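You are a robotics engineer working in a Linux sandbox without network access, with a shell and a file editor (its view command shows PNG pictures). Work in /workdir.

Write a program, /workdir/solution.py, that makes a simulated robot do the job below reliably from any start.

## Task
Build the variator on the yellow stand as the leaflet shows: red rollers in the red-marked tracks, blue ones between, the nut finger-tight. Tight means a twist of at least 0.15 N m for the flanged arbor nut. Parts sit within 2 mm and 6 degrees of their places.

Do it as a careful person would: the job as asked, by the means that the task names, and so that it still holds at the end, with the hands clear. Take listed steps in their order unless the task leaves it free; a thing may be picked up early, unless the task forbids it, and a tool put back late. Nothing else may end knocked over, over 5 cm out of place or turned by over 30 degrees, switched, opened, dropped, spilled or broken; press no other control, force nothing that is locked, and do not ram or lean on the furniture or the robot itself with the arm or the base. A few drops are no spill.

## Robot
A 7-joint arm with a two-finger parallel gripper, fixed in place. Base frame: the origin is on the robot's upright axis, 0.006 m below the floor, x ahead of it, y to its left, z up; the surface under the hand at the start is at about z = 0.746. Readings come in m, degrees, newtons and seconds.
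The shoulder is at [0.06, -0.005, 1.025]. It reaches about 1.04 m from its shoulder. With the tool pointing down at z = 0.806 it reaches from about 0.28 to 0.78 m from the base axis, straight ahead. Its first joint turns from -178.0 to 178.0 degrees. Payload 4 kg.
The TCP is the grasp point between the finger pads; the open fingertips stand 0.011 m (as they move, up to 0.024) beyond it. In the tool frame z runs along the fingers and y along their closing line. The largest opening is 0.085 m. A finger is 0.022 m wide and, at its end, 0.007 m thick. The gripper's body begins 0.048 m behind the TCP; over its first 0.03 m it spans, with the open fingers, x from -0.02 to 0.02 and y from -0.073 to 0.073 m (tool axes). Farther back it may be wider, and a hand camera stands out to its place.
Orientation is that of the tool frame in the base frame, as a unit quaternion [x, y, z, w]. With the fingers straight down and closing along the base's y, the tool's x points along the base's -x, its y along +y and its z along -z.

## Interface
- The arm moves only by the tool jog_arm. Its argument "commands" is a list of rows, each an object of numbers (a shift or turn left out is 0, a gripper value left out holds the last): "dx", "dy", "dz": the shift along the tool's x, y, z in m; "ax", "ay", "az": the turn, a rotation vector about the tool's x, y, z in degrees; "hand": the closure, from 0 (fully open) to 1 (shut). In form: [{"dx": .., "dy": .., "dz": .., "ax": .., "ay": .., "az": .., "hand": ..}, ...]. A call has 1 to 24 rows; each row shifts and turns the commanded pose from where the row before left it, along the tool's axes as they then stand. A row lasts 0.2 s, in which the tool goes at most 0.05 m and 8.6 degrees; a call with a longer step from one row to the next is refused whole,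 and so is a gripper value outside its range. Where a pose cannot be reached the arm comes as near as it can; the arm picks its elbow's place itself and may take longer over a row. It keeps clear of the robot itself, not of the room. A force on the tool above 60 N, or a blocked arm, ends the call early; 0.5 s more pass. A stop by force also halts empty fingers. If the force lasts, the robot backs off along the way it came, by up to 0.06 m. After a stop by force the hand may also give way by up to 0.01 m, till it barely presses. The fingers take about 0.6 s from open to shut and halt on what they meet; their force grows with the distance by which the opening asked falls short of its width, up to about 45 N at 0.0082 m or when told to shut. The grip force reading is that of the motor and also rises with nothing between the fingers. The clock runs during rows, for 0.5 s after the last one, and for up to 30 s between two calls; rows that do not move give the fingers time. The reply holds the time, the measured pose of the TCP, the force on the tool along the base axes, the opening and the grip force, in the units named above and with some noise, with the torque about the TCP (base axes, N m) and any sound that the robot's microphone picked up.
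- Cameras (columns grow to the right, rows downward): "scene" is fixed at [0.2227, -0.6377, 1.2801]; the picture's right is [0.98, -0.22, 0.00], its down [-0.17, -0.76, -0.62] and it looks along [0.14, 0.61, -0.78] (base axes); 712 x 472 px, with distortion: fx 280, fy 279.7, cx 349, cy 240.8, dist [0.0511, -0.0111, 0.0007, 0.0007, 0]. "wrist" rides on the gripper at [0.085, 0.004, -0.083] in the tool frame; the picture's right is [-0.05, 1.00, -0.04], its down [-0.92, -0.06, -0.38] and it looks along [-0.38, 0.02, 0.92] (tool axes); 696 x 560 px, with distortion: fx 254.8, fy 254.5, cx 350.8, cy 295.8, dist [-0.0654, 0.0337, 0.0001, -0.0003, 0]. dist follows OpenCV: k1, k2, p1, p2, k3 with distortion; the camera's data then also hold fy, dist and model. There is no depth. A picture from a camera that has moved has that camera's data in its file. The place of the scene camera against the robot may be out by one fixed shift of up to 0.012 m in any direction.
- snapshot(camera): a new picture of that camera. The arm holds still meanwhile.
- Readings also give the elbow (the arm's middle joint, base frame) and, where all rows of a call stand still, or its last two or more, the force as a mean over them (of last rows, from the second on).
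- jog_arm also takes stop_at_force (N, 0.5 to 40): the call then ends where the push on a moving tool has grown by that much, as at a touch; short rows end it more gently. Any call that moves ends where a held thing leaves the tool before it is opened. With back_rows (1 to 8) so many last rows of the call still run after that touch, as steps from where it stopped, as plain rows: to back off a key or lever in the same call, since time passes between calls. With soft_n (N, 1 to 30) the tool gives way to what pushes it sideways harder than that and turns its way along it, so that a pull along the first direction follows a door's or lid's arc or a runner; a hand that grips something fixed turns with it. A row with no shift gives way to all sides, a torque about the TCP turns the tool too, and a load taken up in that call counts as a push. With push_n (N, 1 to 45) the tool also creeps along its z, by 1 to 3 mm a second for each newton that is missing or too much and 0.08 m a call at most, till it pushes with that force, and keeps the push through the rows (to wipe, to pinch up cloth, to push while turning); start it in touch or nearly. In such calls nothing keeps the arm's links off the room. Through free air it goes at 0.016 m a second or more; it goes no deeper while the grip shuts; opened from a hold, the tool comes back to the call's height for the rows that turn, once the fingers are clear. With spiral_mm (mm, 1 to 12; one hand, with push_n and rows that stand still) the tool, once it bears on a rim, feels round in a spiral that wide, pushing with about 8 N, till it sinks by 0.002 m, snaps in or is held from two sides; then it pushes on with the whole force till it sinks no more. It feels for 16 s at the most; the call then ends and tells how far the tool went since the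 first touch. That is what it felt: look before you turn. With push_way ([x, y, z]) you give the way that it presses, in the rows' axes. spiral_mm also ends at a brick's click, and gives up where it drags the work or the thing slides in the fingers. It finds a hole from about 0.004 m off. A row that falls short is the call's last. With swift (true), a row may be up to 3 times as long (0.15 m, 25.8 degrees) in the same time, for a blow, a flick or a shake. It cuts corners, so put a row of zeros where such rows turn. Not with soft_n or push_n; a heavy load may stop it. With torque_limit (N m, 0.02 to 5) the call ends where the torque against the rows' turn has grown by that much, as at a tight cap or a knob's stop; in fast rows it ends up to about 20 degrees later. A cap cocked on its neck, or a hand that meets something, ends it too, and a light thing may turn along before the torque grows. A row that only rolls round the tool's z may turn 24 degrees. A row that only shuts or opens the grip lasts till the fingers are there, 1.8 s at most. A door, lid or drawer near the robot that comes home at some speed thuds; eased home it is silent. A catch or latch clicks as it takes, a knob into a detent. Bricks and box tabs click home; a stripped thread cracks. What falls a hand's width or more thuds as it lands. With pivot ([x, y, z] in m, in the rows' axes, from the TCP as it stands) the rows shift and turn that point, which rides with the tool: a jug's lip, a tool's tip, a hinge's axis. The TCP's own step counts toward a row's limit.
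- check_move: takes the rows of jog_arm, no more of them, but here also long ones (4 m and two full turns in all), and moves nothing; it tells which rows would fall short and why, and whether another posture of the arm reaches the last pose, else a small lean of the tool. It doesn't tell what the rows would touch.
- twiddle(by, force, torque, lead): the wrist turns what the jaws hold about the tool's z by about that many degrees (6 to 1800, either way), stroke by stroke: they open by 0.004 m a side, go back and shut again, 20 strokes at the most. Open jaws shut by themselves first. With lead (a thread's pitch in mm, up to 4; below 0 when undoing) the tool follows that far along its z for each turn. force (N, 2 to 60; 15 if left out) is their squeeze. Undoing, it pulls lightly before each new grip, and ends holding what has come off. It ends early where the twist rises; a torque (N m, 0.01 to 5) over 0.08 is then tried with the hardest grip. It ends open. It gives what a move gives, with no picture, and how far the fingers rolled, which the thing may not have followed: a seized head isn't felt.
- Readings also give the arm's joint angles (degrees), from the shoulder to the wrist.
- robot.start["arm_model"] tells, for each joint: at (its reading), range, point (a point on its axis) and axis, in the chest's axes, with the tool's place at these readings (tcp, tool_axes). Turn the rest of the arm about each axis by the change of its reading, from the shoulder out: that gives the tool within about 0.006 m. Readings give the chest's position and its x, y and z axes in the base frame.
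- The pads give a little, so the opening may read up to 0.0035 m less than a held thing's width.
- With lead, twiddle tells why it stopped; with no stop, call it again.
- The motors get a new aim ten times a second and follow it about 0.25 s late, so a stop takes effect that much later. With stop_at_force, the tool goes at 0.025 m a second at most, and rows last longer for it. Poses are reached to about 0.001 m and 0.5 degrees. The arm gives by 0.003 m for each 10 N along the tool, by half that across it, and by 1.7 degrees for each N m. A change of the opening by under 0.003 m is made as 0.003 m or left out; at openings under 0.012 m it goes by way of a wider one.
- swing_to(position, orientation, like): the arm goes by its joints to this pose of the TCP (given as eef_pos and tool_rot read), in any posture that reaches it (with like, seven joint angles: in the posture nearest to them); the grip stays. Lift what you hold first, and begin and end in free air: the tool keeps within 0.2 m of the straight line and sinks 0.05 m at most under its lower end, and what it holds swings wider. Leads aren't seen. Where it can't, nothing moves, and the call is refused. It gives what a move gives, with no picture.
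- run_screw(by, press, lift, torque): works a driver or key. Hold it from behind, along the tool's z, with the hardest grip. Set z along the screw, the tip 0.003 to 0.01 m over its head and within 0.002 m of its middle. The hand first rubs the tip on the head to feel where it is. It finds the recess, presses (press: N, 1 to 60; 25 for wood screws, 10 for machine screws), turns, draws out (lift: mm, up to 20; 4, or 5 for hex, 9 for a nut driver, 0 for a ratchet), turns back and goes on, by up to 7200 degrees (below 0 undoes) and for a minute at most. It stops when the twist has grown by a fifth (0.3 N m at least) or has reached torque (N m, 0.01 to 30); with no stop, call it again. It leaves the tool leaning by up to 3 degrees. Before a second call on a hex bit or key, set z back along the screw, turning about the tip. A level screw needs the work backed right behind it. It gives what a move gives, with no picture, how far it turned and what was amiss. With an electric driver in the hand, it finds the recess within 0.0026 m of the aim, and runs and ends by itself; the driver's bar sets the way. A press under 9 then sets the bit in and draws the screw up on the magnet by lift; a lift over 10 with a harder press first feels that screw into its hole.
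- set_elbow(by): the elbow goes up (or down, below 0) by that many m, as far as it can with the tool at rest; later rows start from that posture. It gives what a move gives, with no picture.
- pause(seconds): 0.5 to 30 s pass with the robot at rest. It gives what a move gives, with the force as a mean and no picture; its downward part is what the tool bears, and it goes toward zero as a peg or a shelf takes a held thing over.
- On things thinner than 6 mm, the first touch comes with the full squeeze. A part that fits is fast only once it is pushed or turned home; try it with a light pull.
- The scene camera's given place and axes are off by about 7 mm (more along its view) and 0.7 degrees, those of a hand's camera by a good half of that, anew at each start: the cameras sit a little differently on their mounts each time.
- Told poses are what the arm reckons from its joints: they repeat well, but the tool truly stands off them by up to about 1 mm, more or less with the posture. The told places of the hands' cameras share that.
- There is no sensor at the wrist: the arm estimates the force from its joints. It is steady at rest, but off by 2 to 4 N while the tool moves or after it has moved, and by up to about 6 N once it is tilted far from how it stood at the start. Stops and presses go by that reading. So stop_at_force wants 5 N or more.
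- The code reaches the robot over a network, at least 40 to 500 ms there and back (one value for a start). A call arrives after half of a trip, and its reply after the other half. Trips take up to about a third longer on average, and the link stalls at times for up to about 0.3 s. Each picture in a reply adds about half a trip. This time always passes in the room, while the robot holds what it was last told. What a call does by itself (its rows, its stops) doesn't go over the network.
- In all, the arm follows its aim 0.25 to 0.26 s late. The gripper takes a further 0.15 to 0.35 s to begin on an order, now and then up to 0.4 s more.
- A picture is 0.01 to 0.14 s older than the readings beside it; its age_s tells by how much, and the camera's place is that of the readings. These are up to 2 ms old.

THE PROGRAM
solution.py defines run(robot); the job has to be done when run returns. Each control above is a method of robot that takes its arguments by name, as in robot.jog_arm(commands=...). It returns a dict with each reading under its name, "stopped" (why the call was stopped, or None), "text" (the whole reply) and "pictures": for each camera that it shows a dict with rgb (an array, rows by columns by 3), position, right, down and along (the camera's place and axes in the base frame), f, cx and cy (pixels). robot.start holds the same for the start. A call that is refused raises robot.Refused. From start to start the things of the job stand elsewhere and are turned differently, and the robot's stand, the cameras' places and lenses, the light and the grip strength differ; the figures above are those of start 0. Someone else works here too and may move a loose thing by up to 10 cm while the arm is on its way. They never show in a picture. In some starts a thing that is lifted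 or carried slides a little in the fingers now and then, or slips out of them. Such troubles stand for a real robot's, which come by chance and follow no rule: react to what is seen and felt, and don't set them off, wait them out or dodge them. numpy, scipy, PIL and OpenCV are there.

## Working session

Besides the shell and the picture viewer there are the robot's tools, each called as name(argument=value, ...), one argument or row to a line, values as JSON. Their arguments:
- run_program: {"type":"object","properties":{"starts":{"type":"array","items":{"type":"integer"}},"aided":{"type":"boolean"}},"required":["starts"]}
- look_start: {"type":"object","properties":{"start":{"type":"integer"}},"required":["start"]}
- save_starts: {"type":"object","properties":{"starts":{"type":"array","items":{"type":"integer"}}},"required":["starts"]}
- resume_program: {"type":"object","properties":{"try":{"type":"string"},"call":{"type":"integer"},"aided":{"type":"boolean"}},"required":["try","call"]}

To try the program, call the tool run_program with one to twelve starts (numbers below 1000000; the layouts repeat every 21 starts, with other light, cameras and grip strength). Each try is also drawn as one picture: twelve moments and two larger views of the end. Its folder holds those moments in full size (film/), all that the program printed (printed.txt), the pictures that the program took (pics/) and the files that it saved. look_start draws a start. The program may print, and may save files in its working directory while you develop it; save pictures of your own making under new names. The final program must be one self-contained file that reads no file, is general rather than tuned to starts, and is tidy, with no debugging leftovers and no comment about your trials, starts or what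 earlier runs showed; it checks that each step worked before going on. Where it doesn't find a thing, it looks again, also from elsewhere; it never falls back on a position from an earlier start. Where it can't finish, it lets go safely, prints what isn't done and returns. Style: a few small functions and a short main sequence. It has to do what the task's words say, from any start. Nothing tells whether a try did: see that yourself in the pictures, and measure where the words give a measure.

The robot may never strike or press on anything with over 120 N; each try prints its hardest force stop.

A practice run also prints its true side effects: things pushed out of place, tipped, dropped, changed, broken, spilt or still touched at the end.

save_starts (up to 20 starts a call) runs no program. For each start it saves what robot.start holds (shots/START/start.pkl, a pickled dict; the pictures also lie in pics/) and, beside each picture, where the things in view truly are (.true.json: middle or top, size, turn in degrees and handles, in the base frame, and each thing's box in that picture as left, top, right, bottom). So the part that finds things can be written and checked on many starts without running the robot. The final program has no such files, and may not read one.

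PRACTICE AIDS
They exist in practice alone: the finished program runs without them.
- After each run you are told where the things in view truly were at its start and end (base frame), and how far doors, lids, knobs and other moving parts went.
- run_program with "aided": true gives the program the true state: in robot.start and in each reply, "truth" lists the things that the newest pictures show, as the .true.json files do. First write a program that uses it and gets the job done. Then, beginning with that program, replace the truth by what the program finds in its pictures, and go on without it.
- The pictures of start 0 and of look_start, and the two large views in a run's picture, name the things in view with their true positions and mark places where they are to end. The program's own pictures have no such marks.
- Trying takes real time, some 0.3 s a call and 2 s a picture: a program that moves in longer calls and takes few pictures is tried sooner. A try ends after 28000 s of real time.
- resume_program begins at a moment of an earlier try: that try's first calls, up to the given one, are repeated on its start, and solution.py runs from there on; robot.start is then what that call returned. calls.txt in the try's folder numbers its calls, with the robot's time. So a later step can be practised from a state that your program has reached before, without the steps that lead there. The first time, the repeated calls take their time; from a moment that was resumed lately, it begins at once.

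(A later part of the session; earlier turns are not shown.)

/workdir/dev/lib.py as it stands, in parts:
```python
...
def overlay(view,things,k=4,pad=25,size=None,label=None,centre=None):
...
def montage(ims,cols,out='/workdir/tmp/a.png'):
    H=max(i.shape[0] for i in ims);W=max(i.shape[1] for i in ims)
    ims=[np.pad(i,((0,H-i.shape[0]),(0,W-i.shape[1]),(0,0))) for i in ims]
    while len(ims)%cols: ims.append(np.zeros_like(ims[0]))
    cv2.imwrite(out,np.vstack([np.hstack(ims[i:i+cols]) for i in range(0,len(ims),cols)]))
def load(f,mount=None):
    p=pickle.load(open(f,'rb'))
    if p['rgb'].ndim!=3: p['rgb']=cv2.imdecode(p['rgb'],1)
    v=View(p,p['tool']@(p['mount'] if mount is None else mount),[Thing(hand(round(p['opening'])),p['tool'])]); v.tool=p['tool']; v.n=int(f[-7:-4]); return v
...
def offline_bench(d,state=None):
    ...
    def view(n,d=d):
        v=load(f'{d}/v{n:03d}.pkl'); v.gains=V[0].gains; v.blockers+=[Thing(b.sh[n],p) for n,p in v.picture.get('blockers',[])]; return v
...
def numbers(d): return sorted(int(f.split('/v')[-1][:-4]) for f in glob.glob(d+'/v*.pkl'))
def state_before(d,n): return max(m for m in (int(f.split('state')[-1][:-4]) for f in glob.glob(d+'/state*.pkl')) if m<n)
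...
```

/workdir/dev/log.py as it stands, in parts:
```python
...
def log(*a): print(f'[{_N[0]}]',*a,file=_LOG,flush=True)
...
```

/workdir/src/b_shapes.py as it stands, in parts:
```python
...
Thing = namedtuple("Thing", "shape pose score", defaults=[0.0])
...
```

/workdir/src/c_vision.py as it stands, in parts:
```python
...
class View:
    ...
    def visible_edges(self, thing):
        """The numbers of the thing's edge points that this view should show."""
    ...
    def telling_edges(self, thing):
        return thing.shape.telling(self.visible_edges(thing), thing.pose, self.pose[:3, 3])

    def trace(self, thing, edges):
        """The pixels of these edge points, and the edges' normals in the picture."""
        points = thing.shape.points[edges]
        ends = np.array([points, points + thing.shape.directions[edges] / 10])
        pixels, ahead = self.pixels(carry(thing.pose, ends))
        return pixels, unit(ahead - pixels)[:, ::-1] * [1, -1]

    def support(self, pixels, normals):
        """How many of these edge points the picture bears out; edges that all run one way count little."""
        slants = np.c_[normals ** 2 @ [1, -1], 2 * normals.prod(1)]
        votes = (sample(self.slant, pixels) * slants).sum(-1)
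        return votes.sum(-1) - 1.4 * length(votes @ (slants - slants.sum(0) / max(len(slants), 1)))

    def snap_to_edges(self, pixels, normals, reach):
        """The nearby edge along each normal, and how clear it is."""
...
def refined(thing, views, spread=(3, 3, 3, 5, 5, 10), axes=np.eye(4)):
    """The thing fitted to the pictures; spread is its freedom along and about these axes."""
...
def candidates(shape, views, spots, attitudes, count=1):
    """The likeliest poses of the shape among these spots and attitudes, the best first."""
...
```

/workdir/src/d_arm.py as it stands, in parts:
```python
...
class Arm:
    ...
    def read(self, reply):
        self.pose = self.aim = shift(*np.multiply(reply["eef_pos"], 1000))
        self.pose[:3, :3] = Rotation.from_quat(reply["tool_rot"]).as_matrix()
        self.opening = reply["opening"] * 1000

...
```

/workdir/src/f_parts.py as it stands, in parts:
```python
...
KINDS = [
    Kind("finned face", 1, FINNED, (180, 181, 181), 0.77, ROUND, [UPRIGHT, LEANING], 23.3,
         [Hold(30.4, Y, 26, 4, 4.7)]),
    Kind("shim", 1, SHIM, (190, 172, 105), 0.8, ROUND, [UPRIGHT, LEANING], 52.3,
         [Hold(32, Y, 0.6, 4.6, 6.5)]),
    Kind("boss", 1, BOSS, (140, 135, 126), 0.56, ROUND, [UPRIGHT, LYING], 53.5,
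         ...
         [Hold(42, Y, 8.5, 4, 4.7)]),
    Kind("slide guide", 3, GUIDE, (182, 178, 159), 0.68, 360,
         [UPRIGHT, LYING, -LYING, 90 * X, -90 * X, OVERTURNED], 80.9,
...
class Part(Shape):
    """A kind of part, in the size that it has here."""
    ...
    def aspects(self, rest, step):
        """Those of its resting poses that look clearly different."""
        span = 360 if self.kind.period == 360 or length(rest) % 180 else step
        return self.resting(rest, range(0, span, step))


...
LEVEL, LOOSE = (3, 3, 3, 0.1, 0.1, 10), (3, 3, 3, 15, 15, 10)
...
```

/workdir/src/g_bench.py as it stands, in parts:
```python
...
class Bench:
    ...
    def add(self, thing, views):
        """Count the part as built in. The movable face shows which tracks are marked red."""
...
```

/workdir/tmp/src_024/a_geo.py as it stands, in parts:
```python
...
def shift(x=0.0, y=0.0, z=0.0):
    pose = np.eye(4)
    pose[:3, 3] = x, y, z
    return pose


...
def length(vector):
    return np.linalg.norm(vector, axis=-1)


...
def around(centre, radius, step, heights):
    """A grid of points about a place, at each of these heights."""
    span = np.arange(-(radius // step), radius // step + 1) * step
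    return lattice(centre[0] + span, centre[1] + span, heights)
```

```bash
cd /workdir && for s in 76 78 80; do echo == $s; dev/lg 031_start$s | sed -n '/ATTEMPT slide/,/ATTEMPT collar/p' | sed -n '/FAULT/,$p' | grep -v ATTEMPT | sed 's/slide guide//' | cut -c1-130; done
```

```text
== 76
[107] FAULT drop
[116] FOUND 0.82 t0 away 52 truth[ 0.8 -0.2 1.9] t180
[116] grasp  0.82 [ 425.2 -652.8 5.1] r748 t0 | tilt 15 yaw -65 w 14.7 0s
[123] grasp  0.94 [ 425.3 -652.7 5.9] r748 t180 truth[ 1.3 -0.1 0.1] t180 | tilt 60 yaw 28 w 10.5 1s
[131] grasp  0.88 [ 425.3 -652.3 6.1] r748 t180 truth[1.2 0.1 0.4] t180 | tilt 60 yaw 27 w 10.5 1s
[135] TROUBLE regrasp
[135] LAY_DOWN
[142] grasp  0.00 [ 335.8 -493.9 10.5] r566 t90 truth[ 42.4 158.6 80.7] t180 | tilt 60 yaw 61 w 12.9 1s
[143] TEXT jog_arm ['out of reach, approached as far as the arm can: row 5 (row 5: joint 6 at its end (1 is at the shoulder); shor
[150] grasp  0.93 [ 336.7 -493.6 7.9] r566 t90 truth[0.2 0.4 0.3] t90 | tilt 60 yaw 60 w 12.9 1s
[154] TROUBLE regrasp
[154] LAY_DOWN
[155] REFUSED swing_to it found no way there; nothing moved
[157] TEXT jog_arm ['out of reach, approached as far as the arm can: row 6 (row 6: joint 6 at its end (1 is at the shoulder); shor
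[162] grasp  0.00 [ 335.7 -492.1 10. ] r564 t90 truth[ 1.9 -1.3 2. ] t90 | tilt 0 yaw -29 w 12.9 0s
[163] TEXT jog_arm ['out of reach, approached as far as the arm can: row 5 (row 5: joint 6 at its end (1 is at the shoulder); shor
[170] grasp  1.01 [ 338.7 -492.5 5.2] r566 t90 truth[ 0.5 -0.3 -0.8] t90 | tilt 0 yaw -35 w 12.9 0s
[174] TROUBLE regrasp
[174] LAY_DOWN
[181] grasp  0.00 [ 335.3 -492.9 5.1] r565 t90 truth[ 2. -3.2 -0.9] t90 | tilt 0 yaw 1 w 12.9 0s
[189] grasp  0.99 [ 335.5 -492.9 5.1] r565 t90 truth[ 1.2 0.1 -0.8] t90 | tilt 0 yaw 1 w 12.9 0s
[193] TROUBLE regrasp
[193] LAY_DOWN
[200] grasp  0.00 [ 335.4 -492.3 4.9] r564 t90 truth[ 1.8 0.3 -1. ] t90 | tilt 0 yaw 1 w 12.9 1s
[208] grasp  1.00 [ 335.5 -492.1 4.8] r564 t90 truth[ 1. 0. -1.2] t90 | tilt 0 yaw 0 w 12.9 1s
[212] TROUBLE regrasp
[212] LAY_DOWN
[219] grasp  0.00 [ 336.2 -493.8 5.1] r566 t90 truth[-0.8 -0.3 -0.9] t90 | tilt 0 yaw 1 w 12.9 1s
[227] grasp  0.96 [ 336.6 -494. 5.4] r566 t90 truth[ 1.1 0.1 -0.5] t90 | tilt 0 yaw -0 w 12.9 0s
[231] TROUBLE regrasp
[231] LAY_DOWN
== 78
[179] FAULT drop
[188] FOUND 0.79 t17 away 67 truth[ 1.4 -0.3 1.8] t180
[188] grasp  0.79 [ 416.6 -180.7 5.3] r400 t17 | tilt -12 yaw 0 w 14.9 0s
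[195] grasp  0.90 [ 417.5 -181.5 6.8] r401 t180 truth[0.6 0.2 0.4] t180 | tilt 60 yaw 86 w 10.6 1s
[203] grasp  0.89 [ 417.6 -181.8 6. ] r401 t0 truth[-0.2 -0.9 -1. ] t180 | tilt -5 yaw -5 w 14.9 0s
[211] grasp  0.86 [ 417.6 -181.4 6.8] r401 t180 truth[0.5 0.1 0.4] t180 | tilt 60 yaw 87 w 10.6 1s
[219] grasp  0.95 [ 417.8 -181.4 5.3] r401 t0 truth[-0.2 -0.4 -1.8] t180 | tilt -5 yaw -4 w 14.9 0s
[219] TROUBLE it is not clear how it lies
[227] FOUND 0.73 t0 away 17 truth[0.3 0.7 2.3] t180
[227] grasp  0.73 [ 417.7 -181.7 4.8] r401 t0 | tilt 0 yaw -92 w 10.6 0s
[234] grasp  0.97 [ 417.4 -182.7 6.2] r401 t0 truth[-0.4 -1.8 -0.8] t180 | tilt -10 yaw -3 w 14.9 0s
[242] grasp  0.85 [ 417.7 -181.5 6.9] r401 t180 truth[0.5 0. 0.4] t180 | tilt 60 yaw 86 w 10.6 1s
[250] grasp  0.97 [ 417.7 -181.6 5.2] r401 t0 truth[-0.3 -0.7 -1.8] t180 | tilt -5 yaw -4 w 14.9 0s
[258] grasp  0.87 [ 417.7 -181.3 7. ] r401 t180 truth[0.3 0.1 0.3] t180 | tilt 60 yaw 86 w 10.6 1s
[258] TROUBLE it is not clear how it lies
[266] FOUND 0.81 t0 away 3 truth[0.1 0.8 2.6] t180
[266] grasp  0.81 [ 417.9 -181.8 4.5] r401 t0 | tilt 0 yaw -92 w 10.6 0s
[273] grasp  1.03 [ 417.7 -182.3 5.6] r401 t90 truth[-1.3 0.4 -1.4] t180 | tilt 0 yaw -94 w 10.6 0s
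[277] TROUBLE regrasp
[277] LAY_DOWN
[284] grasp  0.00 [585.2 -28.5 5.4] r526 t90 truth[-167.5 152.2 -2.5] t180 | tilt 0 yaw 3 w 10.6 1s
[292] grasp  0.96 [584.2 -28.2 6.3] r525 t180 truth[ 0.8 -0.2 -0.7] t180 | tilt 0 yaw 3 w 10.6 1s
[296] TROUBLE regrasp
[296] LAY_DOWN
[303] grasp  0.00 [585.8 -27.1 6. ] r526 t180 truth[-0.8 0.9 -1. ] t180 | tilt 0 yaw 3 w 10.6 1s
[311] grasp  0.89 [586. -27.1 6.7] r527 t0 truth[-0.1 0. -0.3] t180 | tilt 0 yaw -87 w 14.9 0s
[319] grasp  0.86 [585.9 -27.1 6.7] r527 t180 truth[-0.1 -0.1 -0.3] t180 | tilt 0 yaw -87 w 14.9 1s
[323] TROUBLE regrasp
[323] LAY_DOWN
[330] grasp  0.00 [585.2 -27.3 6.9] r526 t180 truth[ 0.8 -0.3 -0.1] t180 | tilt 0 yaw 3 w 14.9 1s
[338] grasp  0.82 [584.7 -27.4 6.4] r525 t180 truth[ 1.3 -0.4 -0.7] t180 | tilt 0 yaw 2 w 14.9 1s
[342] TROUBLE regrasp
[342] LAY_DOWN
== 80
[107] FAULT drop
[108] TEXT jog_arm ['heard: thud']
[116] FOUND 0.75 t0 away 67 truth[-0.9 -0.9 1. ] t180
[116] grasp  0.75 [ 373.9 -492.1 6. ] r583 t0 | tilt -0 yaw -59 w 15.8 0s
[123] grasp  0.93 [ 373.8 -492.9 7.4] r584 t180 truth[-0.1 0.7 0.6] t180 | tilt 60 yaw -59 w 15.8 1s
[131] grasp  0.86 [ 374. -492.9 8.1] r584 t0 | tilt 0 yaw -60 w 15.8 0s
[139] grasp  0.93 [ 374. -492.7 6.5] r584 t180 truth[0.7 0.8 0.4] t180 | tilt 60 yaw -60 w 15.8 1s
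[147] grasp  0.83 [ 374. -492.9 8.3] r584 t0 | tilt 0 yaw -60 w 15.8 0s
[147] TROUBLE it is not clear how it lies
[155] FOUND 0.80 t180 away 18 truth[-0.4 -0.5 0.4] t180
[155] grasp  0.80 [ 373.4 -492.5 6.6] r584 t180 | tilt 60 yaw -59 w 15.8 1s
[162] grasp  0.88 [ 373.8 -493.3 6.4] r584 t180 | tilt 60 yaw -60 w 15.8 1s
[164] TROUBLE something is in the way of the fingers
[172] grasp  0.85 [ 373.6 -492.8 7.6] r584 t0 | tilt -0 yaw -58 w 15.8 0s
[179] grasp  0.93 [ 373.9 -493.2 7.5] r584 t180 truth[-0.4 0.9 0.5] t180 | tilt 60 yaw -59 w 15.8 1s
[187] grasp  0.86 [ 373.8 -493.4 6.1] r585 t180 | tilt 60 yaw -59 w 15.8 2s
[189] TROUBLE something is in the way of the fingers
[197] grasp  0.83 [ 373.3 -492.6 6.8] r584 t0 | tilt -0 yaw -59 w 15.8 0s
[204] grasp  0.93 [ 374. -492.7 6.5] r584 t180 truth[0.8 0.8 0.5] t180 | tilt 60 yaw -60 w 15.8 2s
[212] grasp  0.85 [ 374. -492.4 9.4] r584 t180 | tilt 0 yaw -59 w 15.8 1s
[220] grasp  0.97 [ 373.8 -493. 7.3] r584 t180 truth[-0.1 0.8 0.5] t180 | tilt 60 yaw -60 w 15.8 2s
[228] grasp  0.82 [ 373.6 -493.5 5.5] r585 t0 | tilt -0 yaw -59 w 15.8 0s
[228] TROUBLE it is not clear how it lies
[236] FOUND 0.79 t180 away 16 truth[-0.8 -0.2 -0.8] t180
[236] grasp  0.79 [ 373.8 -492.8 7.8] r584 t180 | tilt 0 yaw -60 w 15.8 1s
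[243] grasp  0.95 [ 373.7 -492.8 6.9] r584 t180 truth[0.3 0.6 0.4] t180 | tilt 60 yaw -60 w 15.8 1s
[251] grasp  0.85 [ 373.9 -493.2 7.3] r584 t180 | tilt 60 yaw -60 w 15.8 1s
[253] TROUBLE something is in the way of the fingers
[253] grasp  0.85 [ 373.9 -493.2 7.3] r584 t180 truth[-0.9 0.3 0.3] t180 | tilt 0 yaw 30 w 11.2 1s
[261] grasp  0.89 [ 373.8 -493. 7.6] r584 t180 truth[-0.7 0.4 0.7] t180 | tilt 0 yaw 31 w 11.2 1s
[265] TROUBLE regrasp
[265] LAY_DOWN
```

```bash
cd /workdir && cat > tmp/gset.py <<'E'
exec(open('/workdir/dev/lib.py').read())
import re
out=[]
for d in sorted(glob.glob('runs/02[2-8]*')+glob.glob('runs/03[1-9]*')):
    if not glob.glob(d+'/cal.pkl'): continue
    N=numbers(d); seen=set()
    for l in open(d+'/log.txt'):
        m=re.match(r'\[(\d+)\]  grasp (slide guide|nut) (\d\.\d\d) \[([^\]]+)\]',l)
        if not m: continue
        n=int(m[1])
        if n in seen or n not in N or n-3 not in N: continue
        seen.add(n); c=np.array(m[4].split(),float)
        T=[t for k in (n,n-3) for t in pickle.load(open(f'{d}/v{k:03d}.pkl','rb'))['truth'] or [] if m[2] in t['name'] and length(np.array(t['centre'][:2])*1000-c[:2])<6]
        if T: out.append((d,n,m[2],T[0]))
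pickle.dump(out,open('tmp/gset.pkl','wb'))
from collections import Counter
print(Counter((o[2],round(o[3]['tilt'],-1)) for o in out))
ims=[]; last=None
for d,n,name,t in [o for o in out if o[2]!='nut' and '031' in o[0]]:
    key=(d,t['tilt'])
    if key==last: continue
    last=key; p=Part(KINDS[7],.96)
    for k in (n-3,n):
        v=load(f'{d}/v{k:03d}.pkl'); v.visible_edges=lambda t:np.arange(0)
        ims.append(overlay(v,Thing(p,shift(*np.array(t['centre'])*1000-7*Z)),size=170,pad=8,label=f"{d[-2:]} {k} t{t['tilt']}"))
montage(ims[:32],8)
E
python3 tmp/gset.py
```

```text
Counter({('slide guide', 0): 51, ('slide guide', 180): 29, ('slide guide', 90): 23, ('nut', 0): 11})
```

View /workdir/tmp/a.png

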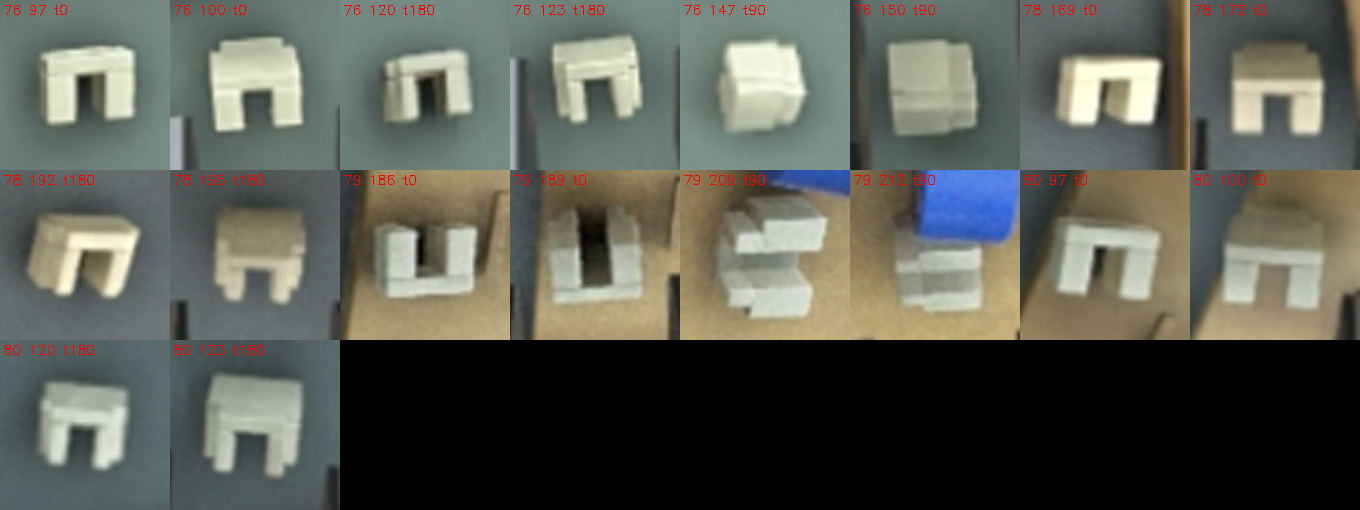

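```bash
cd /workdir && cat > tmp/gs2.py <<'E'
exec(open('/workdir/dev/lib.py').read())
cv2.setNumThreads(1)
G=[o for o in pickle.load(open('tmp/gset.pkl','rb')) if o[2]!='nut'][int(sys.argv[1])::2]
def scores(t,V):
    r={'cur':t.score}; S={}
    for v in V:
        e=v.visible_edges(t); up,sil=v.telling_edges(t)
        for k,ed in (('all',e),('up',up),('sil',sil),('both',np.union1d(up,sil))):
            if not len(ed): continue
            px,nr=v.trace(t,ed); f,cl=v.snap_to_edges(px,nr,1); dd=length(f-px)
            S.setdefault(k,[]).append((v.support(px,nr),(cl*np.exp(-.5*(dd/.6)**2)).sum(),len(ed)))
    for k in S:
        a,b,n=np.sum(S[k],0); r[k]=a/n; r[k+'S']=b/n
    return r
out=[]; cur=None
for d,n,name,tr in G:
    if d!=cur: b=offline_bench(d,state_before(d,n)); cur=d
    p=b.sh[name]; V=[b.view(n-3),b.view(n)]; c=np.array(tr['centre'])*1000
    spots=around(c,3,1,tr['foot_top_z'][0]*1000+np.arange(-3,4,3)); row=[]
    for rest in p.kind.rests:
        g=next(candidates(p,V,spots,p.aspects(rest,15))); t=refined(g,V,LEVEL); row.append((t.pose,scores(t,V)))
    out.append((d,n,tr,row))
pickle.dump(out,open(f'tmp/gs{sys.argv[1]}.pkl','wb'))
E
python3 tmp/gs2.py 0 & python3 tmp/gs2.py 1; wait
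cat > tmp/gs3.py <<'E'
import pickle,numpy as np
np.set_printoptions(precision=2,suppress=True,linewidth=200)
O=sum((pickle.load(open(f'tmp/gs{i}.pkl','rb')) for i in (0,1)),[])
def cls(tr):
    h=tr['foot_top_z'][1]-tr['foot_top_z'][0]
    return [0] if tr['tilt']<20 else [5] if tr['tilt']>160 else [1,2] if h<.0132 else [3,4]
for k in O[0][3][0][1]:
    R={}
    for d,n,tr,row in O:
        s=np.array([r[1][k] for r in row]); c=cls(tr); top=s[c].max(); s[c[s[c].argmax()]]=0
        R.setdefault(c[0],[]).append(top/s.max())
    print(f'{k:6s}',*[f'| {c}: {np.sort(R[c])[:4]} med {np.median(R[c]):.2f}' for c in sorted(R)])
E
python3 tmp/gs3.py
```

```text
cur    | 0: [1.12 1.18 1.2  1.2 ] med 1.43 | 1: [1.51 1.61 1.98 2.09] med 2.27 | 3: [0.55 1.   1.01 1.01] med 1.03 | 5: [0.91 0.97 0.99 1.01] med 1.18
all    | 0: [0.94 0.99 1.04 1.06] med 1.38 | 1: [1.26 1.56 1.56 1.77] med 1.99 | 3: [0.85 1.09 1.11 1.13] med 1.17 | 5: [0.77 0.91 0.97 0.97] med 1.10
allS   | 0: [1.02 1.21 1.22 1.24] med 1.35 | 1: [1.09 1.12 1.65 1.68] med 1.78 | 3: [0.77 1.01 1.03 1.04] med 1.08 | 5: [0.93 0.96 0.97 0.97] med 1.05
up     | 0: [0.97 1.04 1.06 1.11] med 1.74 | 1: [1.46 1.73 2.03 2.16] med 2.44 | 3: [0.4  0.7  0.74 1.  ] med 1.01 | 5: [0.4  0.87 1.01 1.07] med 1.23
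upS    | 0: [1.12 1.19 1.23 1.26] med 1.41 | 1: [1.08 1.15 1.53 1.88] med 1.94 | 3: [0.51 1.   1.01 1.01] med 1.01 | 5: [0.93 0.93 0.96 0.97] med 1.03
sil    | 0: [0.76 0.93 0.94 1.02] med 1.23 | 1: [1.28 1.54 1.98 2.08] med 2.40 | 3: [0.56 1.   1.01 1.01] med 1.04 | 5: [0.56 0.91 0.95 0.97] med 1.13
silS   | 0: [1.   1.   1.02 1.03] med 1.25 | 1: [1.07 1.13 1.52 1.54] med 2.12 | 3: [0.6  1.   1.02 1.02] med 1.04 | 5: [0.99 1.01 1.04 1.05] med 1.14
both   | 0: [0.86 1.16 1.16 1.17] med 1.36 | 1: [1.38 1.6  1.75 1.96] med 2.21 | 3: [0.83 1.   1.01 1.02] med 1.05 | 5: [0.76 0.83 0.85 0.88] med 1.14
bothS  | 0: [1.09 1.21 1.25 1.26] med 1.38 | 1: [1.13 1.16 1.74 1.81] med 1.85 | 3: [0.69 1.01 1.02 1.02] med 1.04 | 5: [0.95 0.99 0.99 0.99] med 1.05
```

```bash
cd /workdir && dev/lg 031_start78 | sed -n '/ATTEMPT boss/,/ATTEMPT slide/p' | sed -n '/FAULT/,$p' | grep -v ATTEMPT | cut -c1-130;  echo; dev/lg 031_start77 | sed -n '/ATTEMPT nut/,$p' | sed -n '/FAULT/,$p' | grep -v ATTEMPT | cut -c1-130; echo;  dev/lg 031_start78 | sed -n '/ATTEMPT nut/,$p' | tail -n 4 | cut -c1-130; echo; dev/lg 031_start79 | sed -n '/ATTEMPT slide/,/ATTEMPT collar/p' | sed -n '/FAULT/,$p' | grep -v ATTEMPT | sed 's/slide guide//' | cut -c1-130 | head -24
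```

```text
[41] FAULT drop
[50] FOUND 0.72 t90 away 57 truth[ 1.9 -0.5 1.1] t90
[50] grasp boss 0.72 [326.1 26.5 11. ] r267 t90 | tilt 0 yaw 40 w 22.3 0s
[53] TEXT jog_arm ['out of reach, approached as far as the arm can: row 3 (row 3: joint 4 at its end (1 is at the shoulder); short
[57] grasp boss 1.01 [327.5 26.1 12.6] r269 t92 truth[0.3 0.4 0.5] t90 | tilt 0 yaw 43 w 22.3 0s
[61] TROUBLE regrasp
[61] LAY_DOWN
[68] grasp boss 0.00 [587.4 -27. 12.1] r528 t90 truth[-259.3 -53.5 0.1] t90 | tilt 0 yaw 3 w 22.3 1s
[76] grasp boss 1.02 [586.2 -23.2 11.2] r527 t94 truth[ 1.8 -0.2 0.2] t90 | tilt 0 yaw 2 w 22.3 0s
[80] TROUBLE regrasp
[80] LAY_DOWN
[87] grasp boss 0.00 [586.8 -26.4 12.2] r528 t90 truth[ 1.2 -3.4 1.2] t90 | tilt 0 yaw 3 w 22.3 0s
[95] grasp boss 0.89 [587.8 -25.8 10.4] r528 t90 truth[ 1.2 0.2 -0.6] t90 | tilt 0 yaw 0 w 22.3 0s
[99] TROUBLE regrasp
[99] LAY_DOWN
[106] grasp boss 0.00 [586.6 -26.6 10.4] r527 t90 truth[ 2.4 -0.6 -0.7] t90 | tilt 0 yaw 3 w 22.3 0s
[114] grasp boss 0.89 [585.9 -26.7 9.9] r527 t90 truth[ 1.1 0.2 -1.2] t90 | tilt 0 yaw 0 w 22.3 0s
[118] TROUBLE regrasp
[118] LAY_DOWN
[125] grasp boss 0.00 [586.6 -26.8 9.7] r527 t90 truth[ 0.4 0.2 -1.3] t90 | tilt 0 yaw 3 w 22.3 0s
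[133] TROUBLE it is not where it was seen
[141] FOUND 0.87 t87 away 87 truth[ 0.4 -0.3 0.4] t90
[141] grasp boss 0.87 [653.6 -88.7 11.6] r600 t87 | tilt -25 yaw 158 w 22.3 2s
[148] grasp boss 0.95 [654.9 -89.6 11.7] r602 t90 truth[ 1.1 0.1 -0.4] t90 | tilt 0 yaw 157 w 22.3 2s
[156] grasp boss 0.94 [654.2 -89.2 10.7] r601 t90 truth[ 0.8 0. -1.2] t90 | tilt 45 yaw -18 w 22.3 0s
[164] TROUBLE there is no way to take it

[232] FAULT drop
[233] TEXT jog_arm ['heard: thud']
[241] look_for nut 4s 1.12 [ 24. -717. 17.] t0 
[241] grasp nut 1.12 [ 24.3 -717.3 16.7] r718 t0 | tilt 0 yaw 7 w 17.8 0s
[248] grasp nut 1.05 [ 23.4 -716.4 6.9] r717 t14 | tilt 1 yaw 46 w 22.9 0s
[256] grasp nut 1.06 [ 25.3 -716.2 16.5] r717 t15 | tilt -15 yaw 114 w 17.8 0s
[264] grasp nut 0.95 [ 22.8 -718.9 7.7] r720 t21 | tilt -20 yaw 122 w 17.8 0s
[268] TROUBLE the fingers missed it
[276] look_for nut 4s 1.13 [ 24. -717. 16.] t0 
[276] grasp nut 1.13 [ 24.4 -717.2 15.7] r718 t0 | tilt 0 yaw 24 w 17.8 0s
[283] grasp nut 1.12 [ 24.2 -716.7 8.9] r718 t14 | tilt 1 yaw 78 w 22.9 0s
[291] grasp nut 1.03 [ 23.4 -718.3 7.6] r719 t14 | tilt -9 yaw 87 w 17.8 0s
[299] grasp nut 1.02 [ 22.8 -718.9 8. ] r720 t23 | tilt -21 yaw 112 w 17.8 0s
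[307] grasp nut 0.86 [ 23.8 -717.9 6.3] r719 t180 | tilt -20 yaw 105 w 17.8 1s
[311] TROUBLE the fingers missed it
[319] look_for nut 4s 1.16 [ 25. -717. 15.] t0 
[319] grasp nut 1.16 [ 24.9 -717.3 15.2] r718 t0 | tilt -0 yaw -26 w 17.8 0s
[326] grasp nut 1.06 [ 24.2 -716.2 7.5] r717 t14 | tilt 1 yaw 15 w 22.9 0s
[334] grasp nut 1.05 [ 23. -716.8 6.7] r718 t15 | tilt 0 yaw 76 w 17.8 0s
[342] grasp nut 1.07 [ 23.3 -717.3 7.1] r718 t15 | tilt -11 yaw 80 w 17.8 0s
[346] TROUBLE the fingers missed it
[354] look_for nut 5s 1.18 [ 25. -718. 15.] t10 
[354] grasp nut 1.18 [ 24.6 -717.7 14.6] r719 t10 | tilt 0 yaw -16 w 17.8 0s
[361] grasp nut 1.12 [ 24. -715.5 6.8] r716 t15 | tilt 0 yaw 27 w 22.9 0s
[369] grasp nut 1.07 [ 25.8 -716.5 16.1] r717 t15 | tilt 0 yaw 75 w 17.8 0s
[377] grasp nut 1.07 [ 24. -716.4 9.2] r717 t17 | tilt -12 yaw 85 w 17.8 0s
[381] TROUBLE the fingers missed it
[389] look_for nut 5s 1.27 [ 24. -716. 16.] t8 
[389] grasp nut 1.27 [ 24.1 -716.3 16. ] r717 t8 | tilt 2 yaw -53 w 22.9 0s
[396] grasp nut 1.05 [ 24.9 -714.1 6.7] r715 t13 | tilt 2 yaw 12 w 17.8 0s
[404] grasp nut 1.06 [ 23.6 -714.5 6.3] r716 t15 | tilt 1 yaw 44 w 22.9 0s
[412] grasp nut 1.03 [ 23.3 -715.7 6.8] r717 t17 | tilt -12 yaw 59 w 17.8 0s
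[420] grasp nut 0.92 [ 23.9 -715.4 5.9] r716 t180 | tilt -20 yaw 103 w 17.8 1s
[420] TROUBLE it is not clear how it lies
[428] look_for nut 4s 1.14 [ 25. -716. 16.] t0 
[428] grasp nut 1.14 [ 24.7 -715.7 15.7] r717 t0 | tilt -0 yaw -28 w 17.8 0s
[435] grasp nut 1.07 [ 24.8 -714.9 9.2] r716 t14 | tilt 1 yaw 23 w 22.9 0s
[443] grasp nut 1.04 [ 25.8 -714.8 14.8] r716 t15 | tilt -0 yaw 71 w 17.8 0s
[451] grasp nut 1.09 [ 24.1 -715.4 9.7] r716 t18 | tilt -18 yaw 137 w 17.8 0s
[459] grasp nut 0.88 [ 24. -717.8 7.5] r719 t24 | tilt -23 yaw 154 w 17.8 0s
[463] TROUBLE the fingers missed it
[464] END cpu 320 mem 320

[454] TEXT jog_arm ['heard: thud']
[454] ATTEMPT nut
[462] look_for nut 28s MISSING
[462] END cpu 230 mem 321

[196] FAULT drop
[205] FOUND 0.60 t90 away 76 truth[ 0.5 -0.6 0.5] t90
[205] grasp  0.60 [ 305.5 -483.4 13.5] r542 t90 | tilt -20 yaw -25 w 13.2 0s
[212] grasp  0.84 [ 305.4 -483.2 14. ] r542 t90 truth[ 0.9 -0.6 0. ] t90 | tilt 0 yaw -25 w 13.2 0s
[216] TROUBLE regrasp
[216] LAY_DOWN
[223] grasp  0.00 [ 415.2 -404.8 5.2] r539 t90 truth[-26. -73.5 -49. ] t0 | tilt 60 yaw 94 w 15.0 0s
[231] grasp  0.90 [ 415.1 -405.7 6.9] r539 t90 truth[-0.5 -0.6 0.8] t90 | tilt 60 yaw 94 w 15.0 0s
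[238] FAULT drop
[247] FOUND 0.72 t90 away 82 truth[ 0.4 -0.5 0.7] t90
[247] grasp  0.72 [ 445.6 -489.5 5.3] r623 t90 | tilt -30 yaw -59 w 15.0 0s
[254] grasp  0.81 [ 445.1 -489.5 5.9] r623 t90 truth[ 0. -1. -0.2] t90 | tilt -30 yaw -59 w 15.0 0s
[256] TROUBLE something is in the way of the fingers
[256] grasp  0.81 [ 445.1 -489.5 5.9] r623 t90 truth[ 1. 0.1 -0.1] t90 | tilt 0 yaw 31 w 13.2 0s
[257] TEXT jog_arm ['heard: thud, thud']
[264] grasp  0.89 [ 445.1 -489.6 5.1] r623 t90 truth[ 1. 0.1 -0.9] t90 | tilt 0 yaw 29 w 13.2 0s
[266] TROUBLE something is in the way of the fingers
[274] grasp  0.53 [ 445.6 -489.4 4.3] r623 t90 | tilt -30 yaw -59 w 15.0 0s
[281] grasp  0.77 [ 445.3 -489.5 5.9] r623 t90 truth[ 0.1 -0.9 -0.1] t90 | tilt -30 yaw -60 w 15.0 0s
[283] TROUBLE something is in the way of the fingers
[283] grasp  0.77 [ 445.3 -489.5 5.9] r623 t90 truth[ 0.9 0.1 -0.1] t90 | tilt 0 yaw 30 w 13.2 0s
[291] grasp  0.89 [ 445.2 -489.7 5.8] r623 t90 truth[ 0.8 -0. -0.3] t90 | tilt 0 yaw 30 w 13.2 0s
[295] TROUBLE the fingers missed it
[303] FOUND 0.38 t90 away 12 truth[-0.6 0.5 0.8] t90
```

```bash
cd /workdir && cat > tmp/t11.py <<'E'
exec(open('/workdir/dev/lib.py').read())
ims=[]
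def crop(d,n,c,pad,size=270):
    v=load(f'runs/{d}/v{n:03d}.pkl'); v.visible_edges=lambda t:np.arange(0); z=pickle.load(open(f'runs/{d}/cal.pkl','rb'))[2][2,3]
    ims.append(overlay(v,Thing(p,shift(*c,z)),size=size,pad=pad,label=f'{d[-2:]} {n}'))
p=Part(KINDS[10],.96)
for n in (241,245,248,256,264): crop('031_start77',n,(24,-717),30)
for n in (247,251,254,264): crop('031_start79',n,(445,-489),60)
crop('031_start79',212,(305,-483),90)
montage(ims,5)
E
python3 tmp/t11.py;  sed -n '/^\[212\]/,/^\[218\]/p' runs/031_start79/log.txt | cut -c1-150
```

```text
[212]  grasp slide guide 0.84 [ 305.4 -483.2   14. ] r542 t90 truth[ 0.9 -0.6  0. ] t90 | tilt 0 yaw -25 w 13.2 0s
[213]     jog_arm 3  [ 304.6 -484.3  794.7] F [1.7, 0.1, 0.8] M [0.01, 0.15, 0.03] w 20.3 0.1 q347 [4.5, 85.1, -21.3] t 387.6 
[214]     jog_arm 7 {'stop_at_force': 7} [ 304.8 -483.2  776.2] F [1.4, 0.8, -0.5] M [-0.09, 0.16, 0.13] w 20.3 0.0 q347 [4.4, 85.7, -21.1] t 389.6 
[215]     jog_arm 1  [ 304.8 -483.2  776.3] F [1.3, 3.0, 0.5] M [-0.42, 0.24, -0.03] w 13.3 20.8 q347 [4.8, 85.7, -21.6] t 390.8 
[216]     jog_arm 3  [ 304.7 -483.8  806.7] F [0.3, 4.2, -0.9] M [-0.66, 0.04, 0.01] w 13.3 20.4 q347 [5.1, 84.6, -21.6] t 391.9 
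[216]  TROUBLE regrasp
[216] ATTEMPT slide guide
[216]  LAY_DOWN
[217]     jog_arm 5  [ 305.1 -482.8  940.7] F [0.4, 2.5, 0.5] M [-0.33, -0.01, -0.15] w 13.3 20.3 q347 [6.6, 75.4, -22.1] t 393.6 
[218]     swing_to 0  [ 416.4 -404.8  941.8] F [-0.9, 1.8, 0.3] M [-0.35, -0.09, -0.12] w 13.3 20.5 q347 [0.6, 75.7, 4.2] t 395.7 
```

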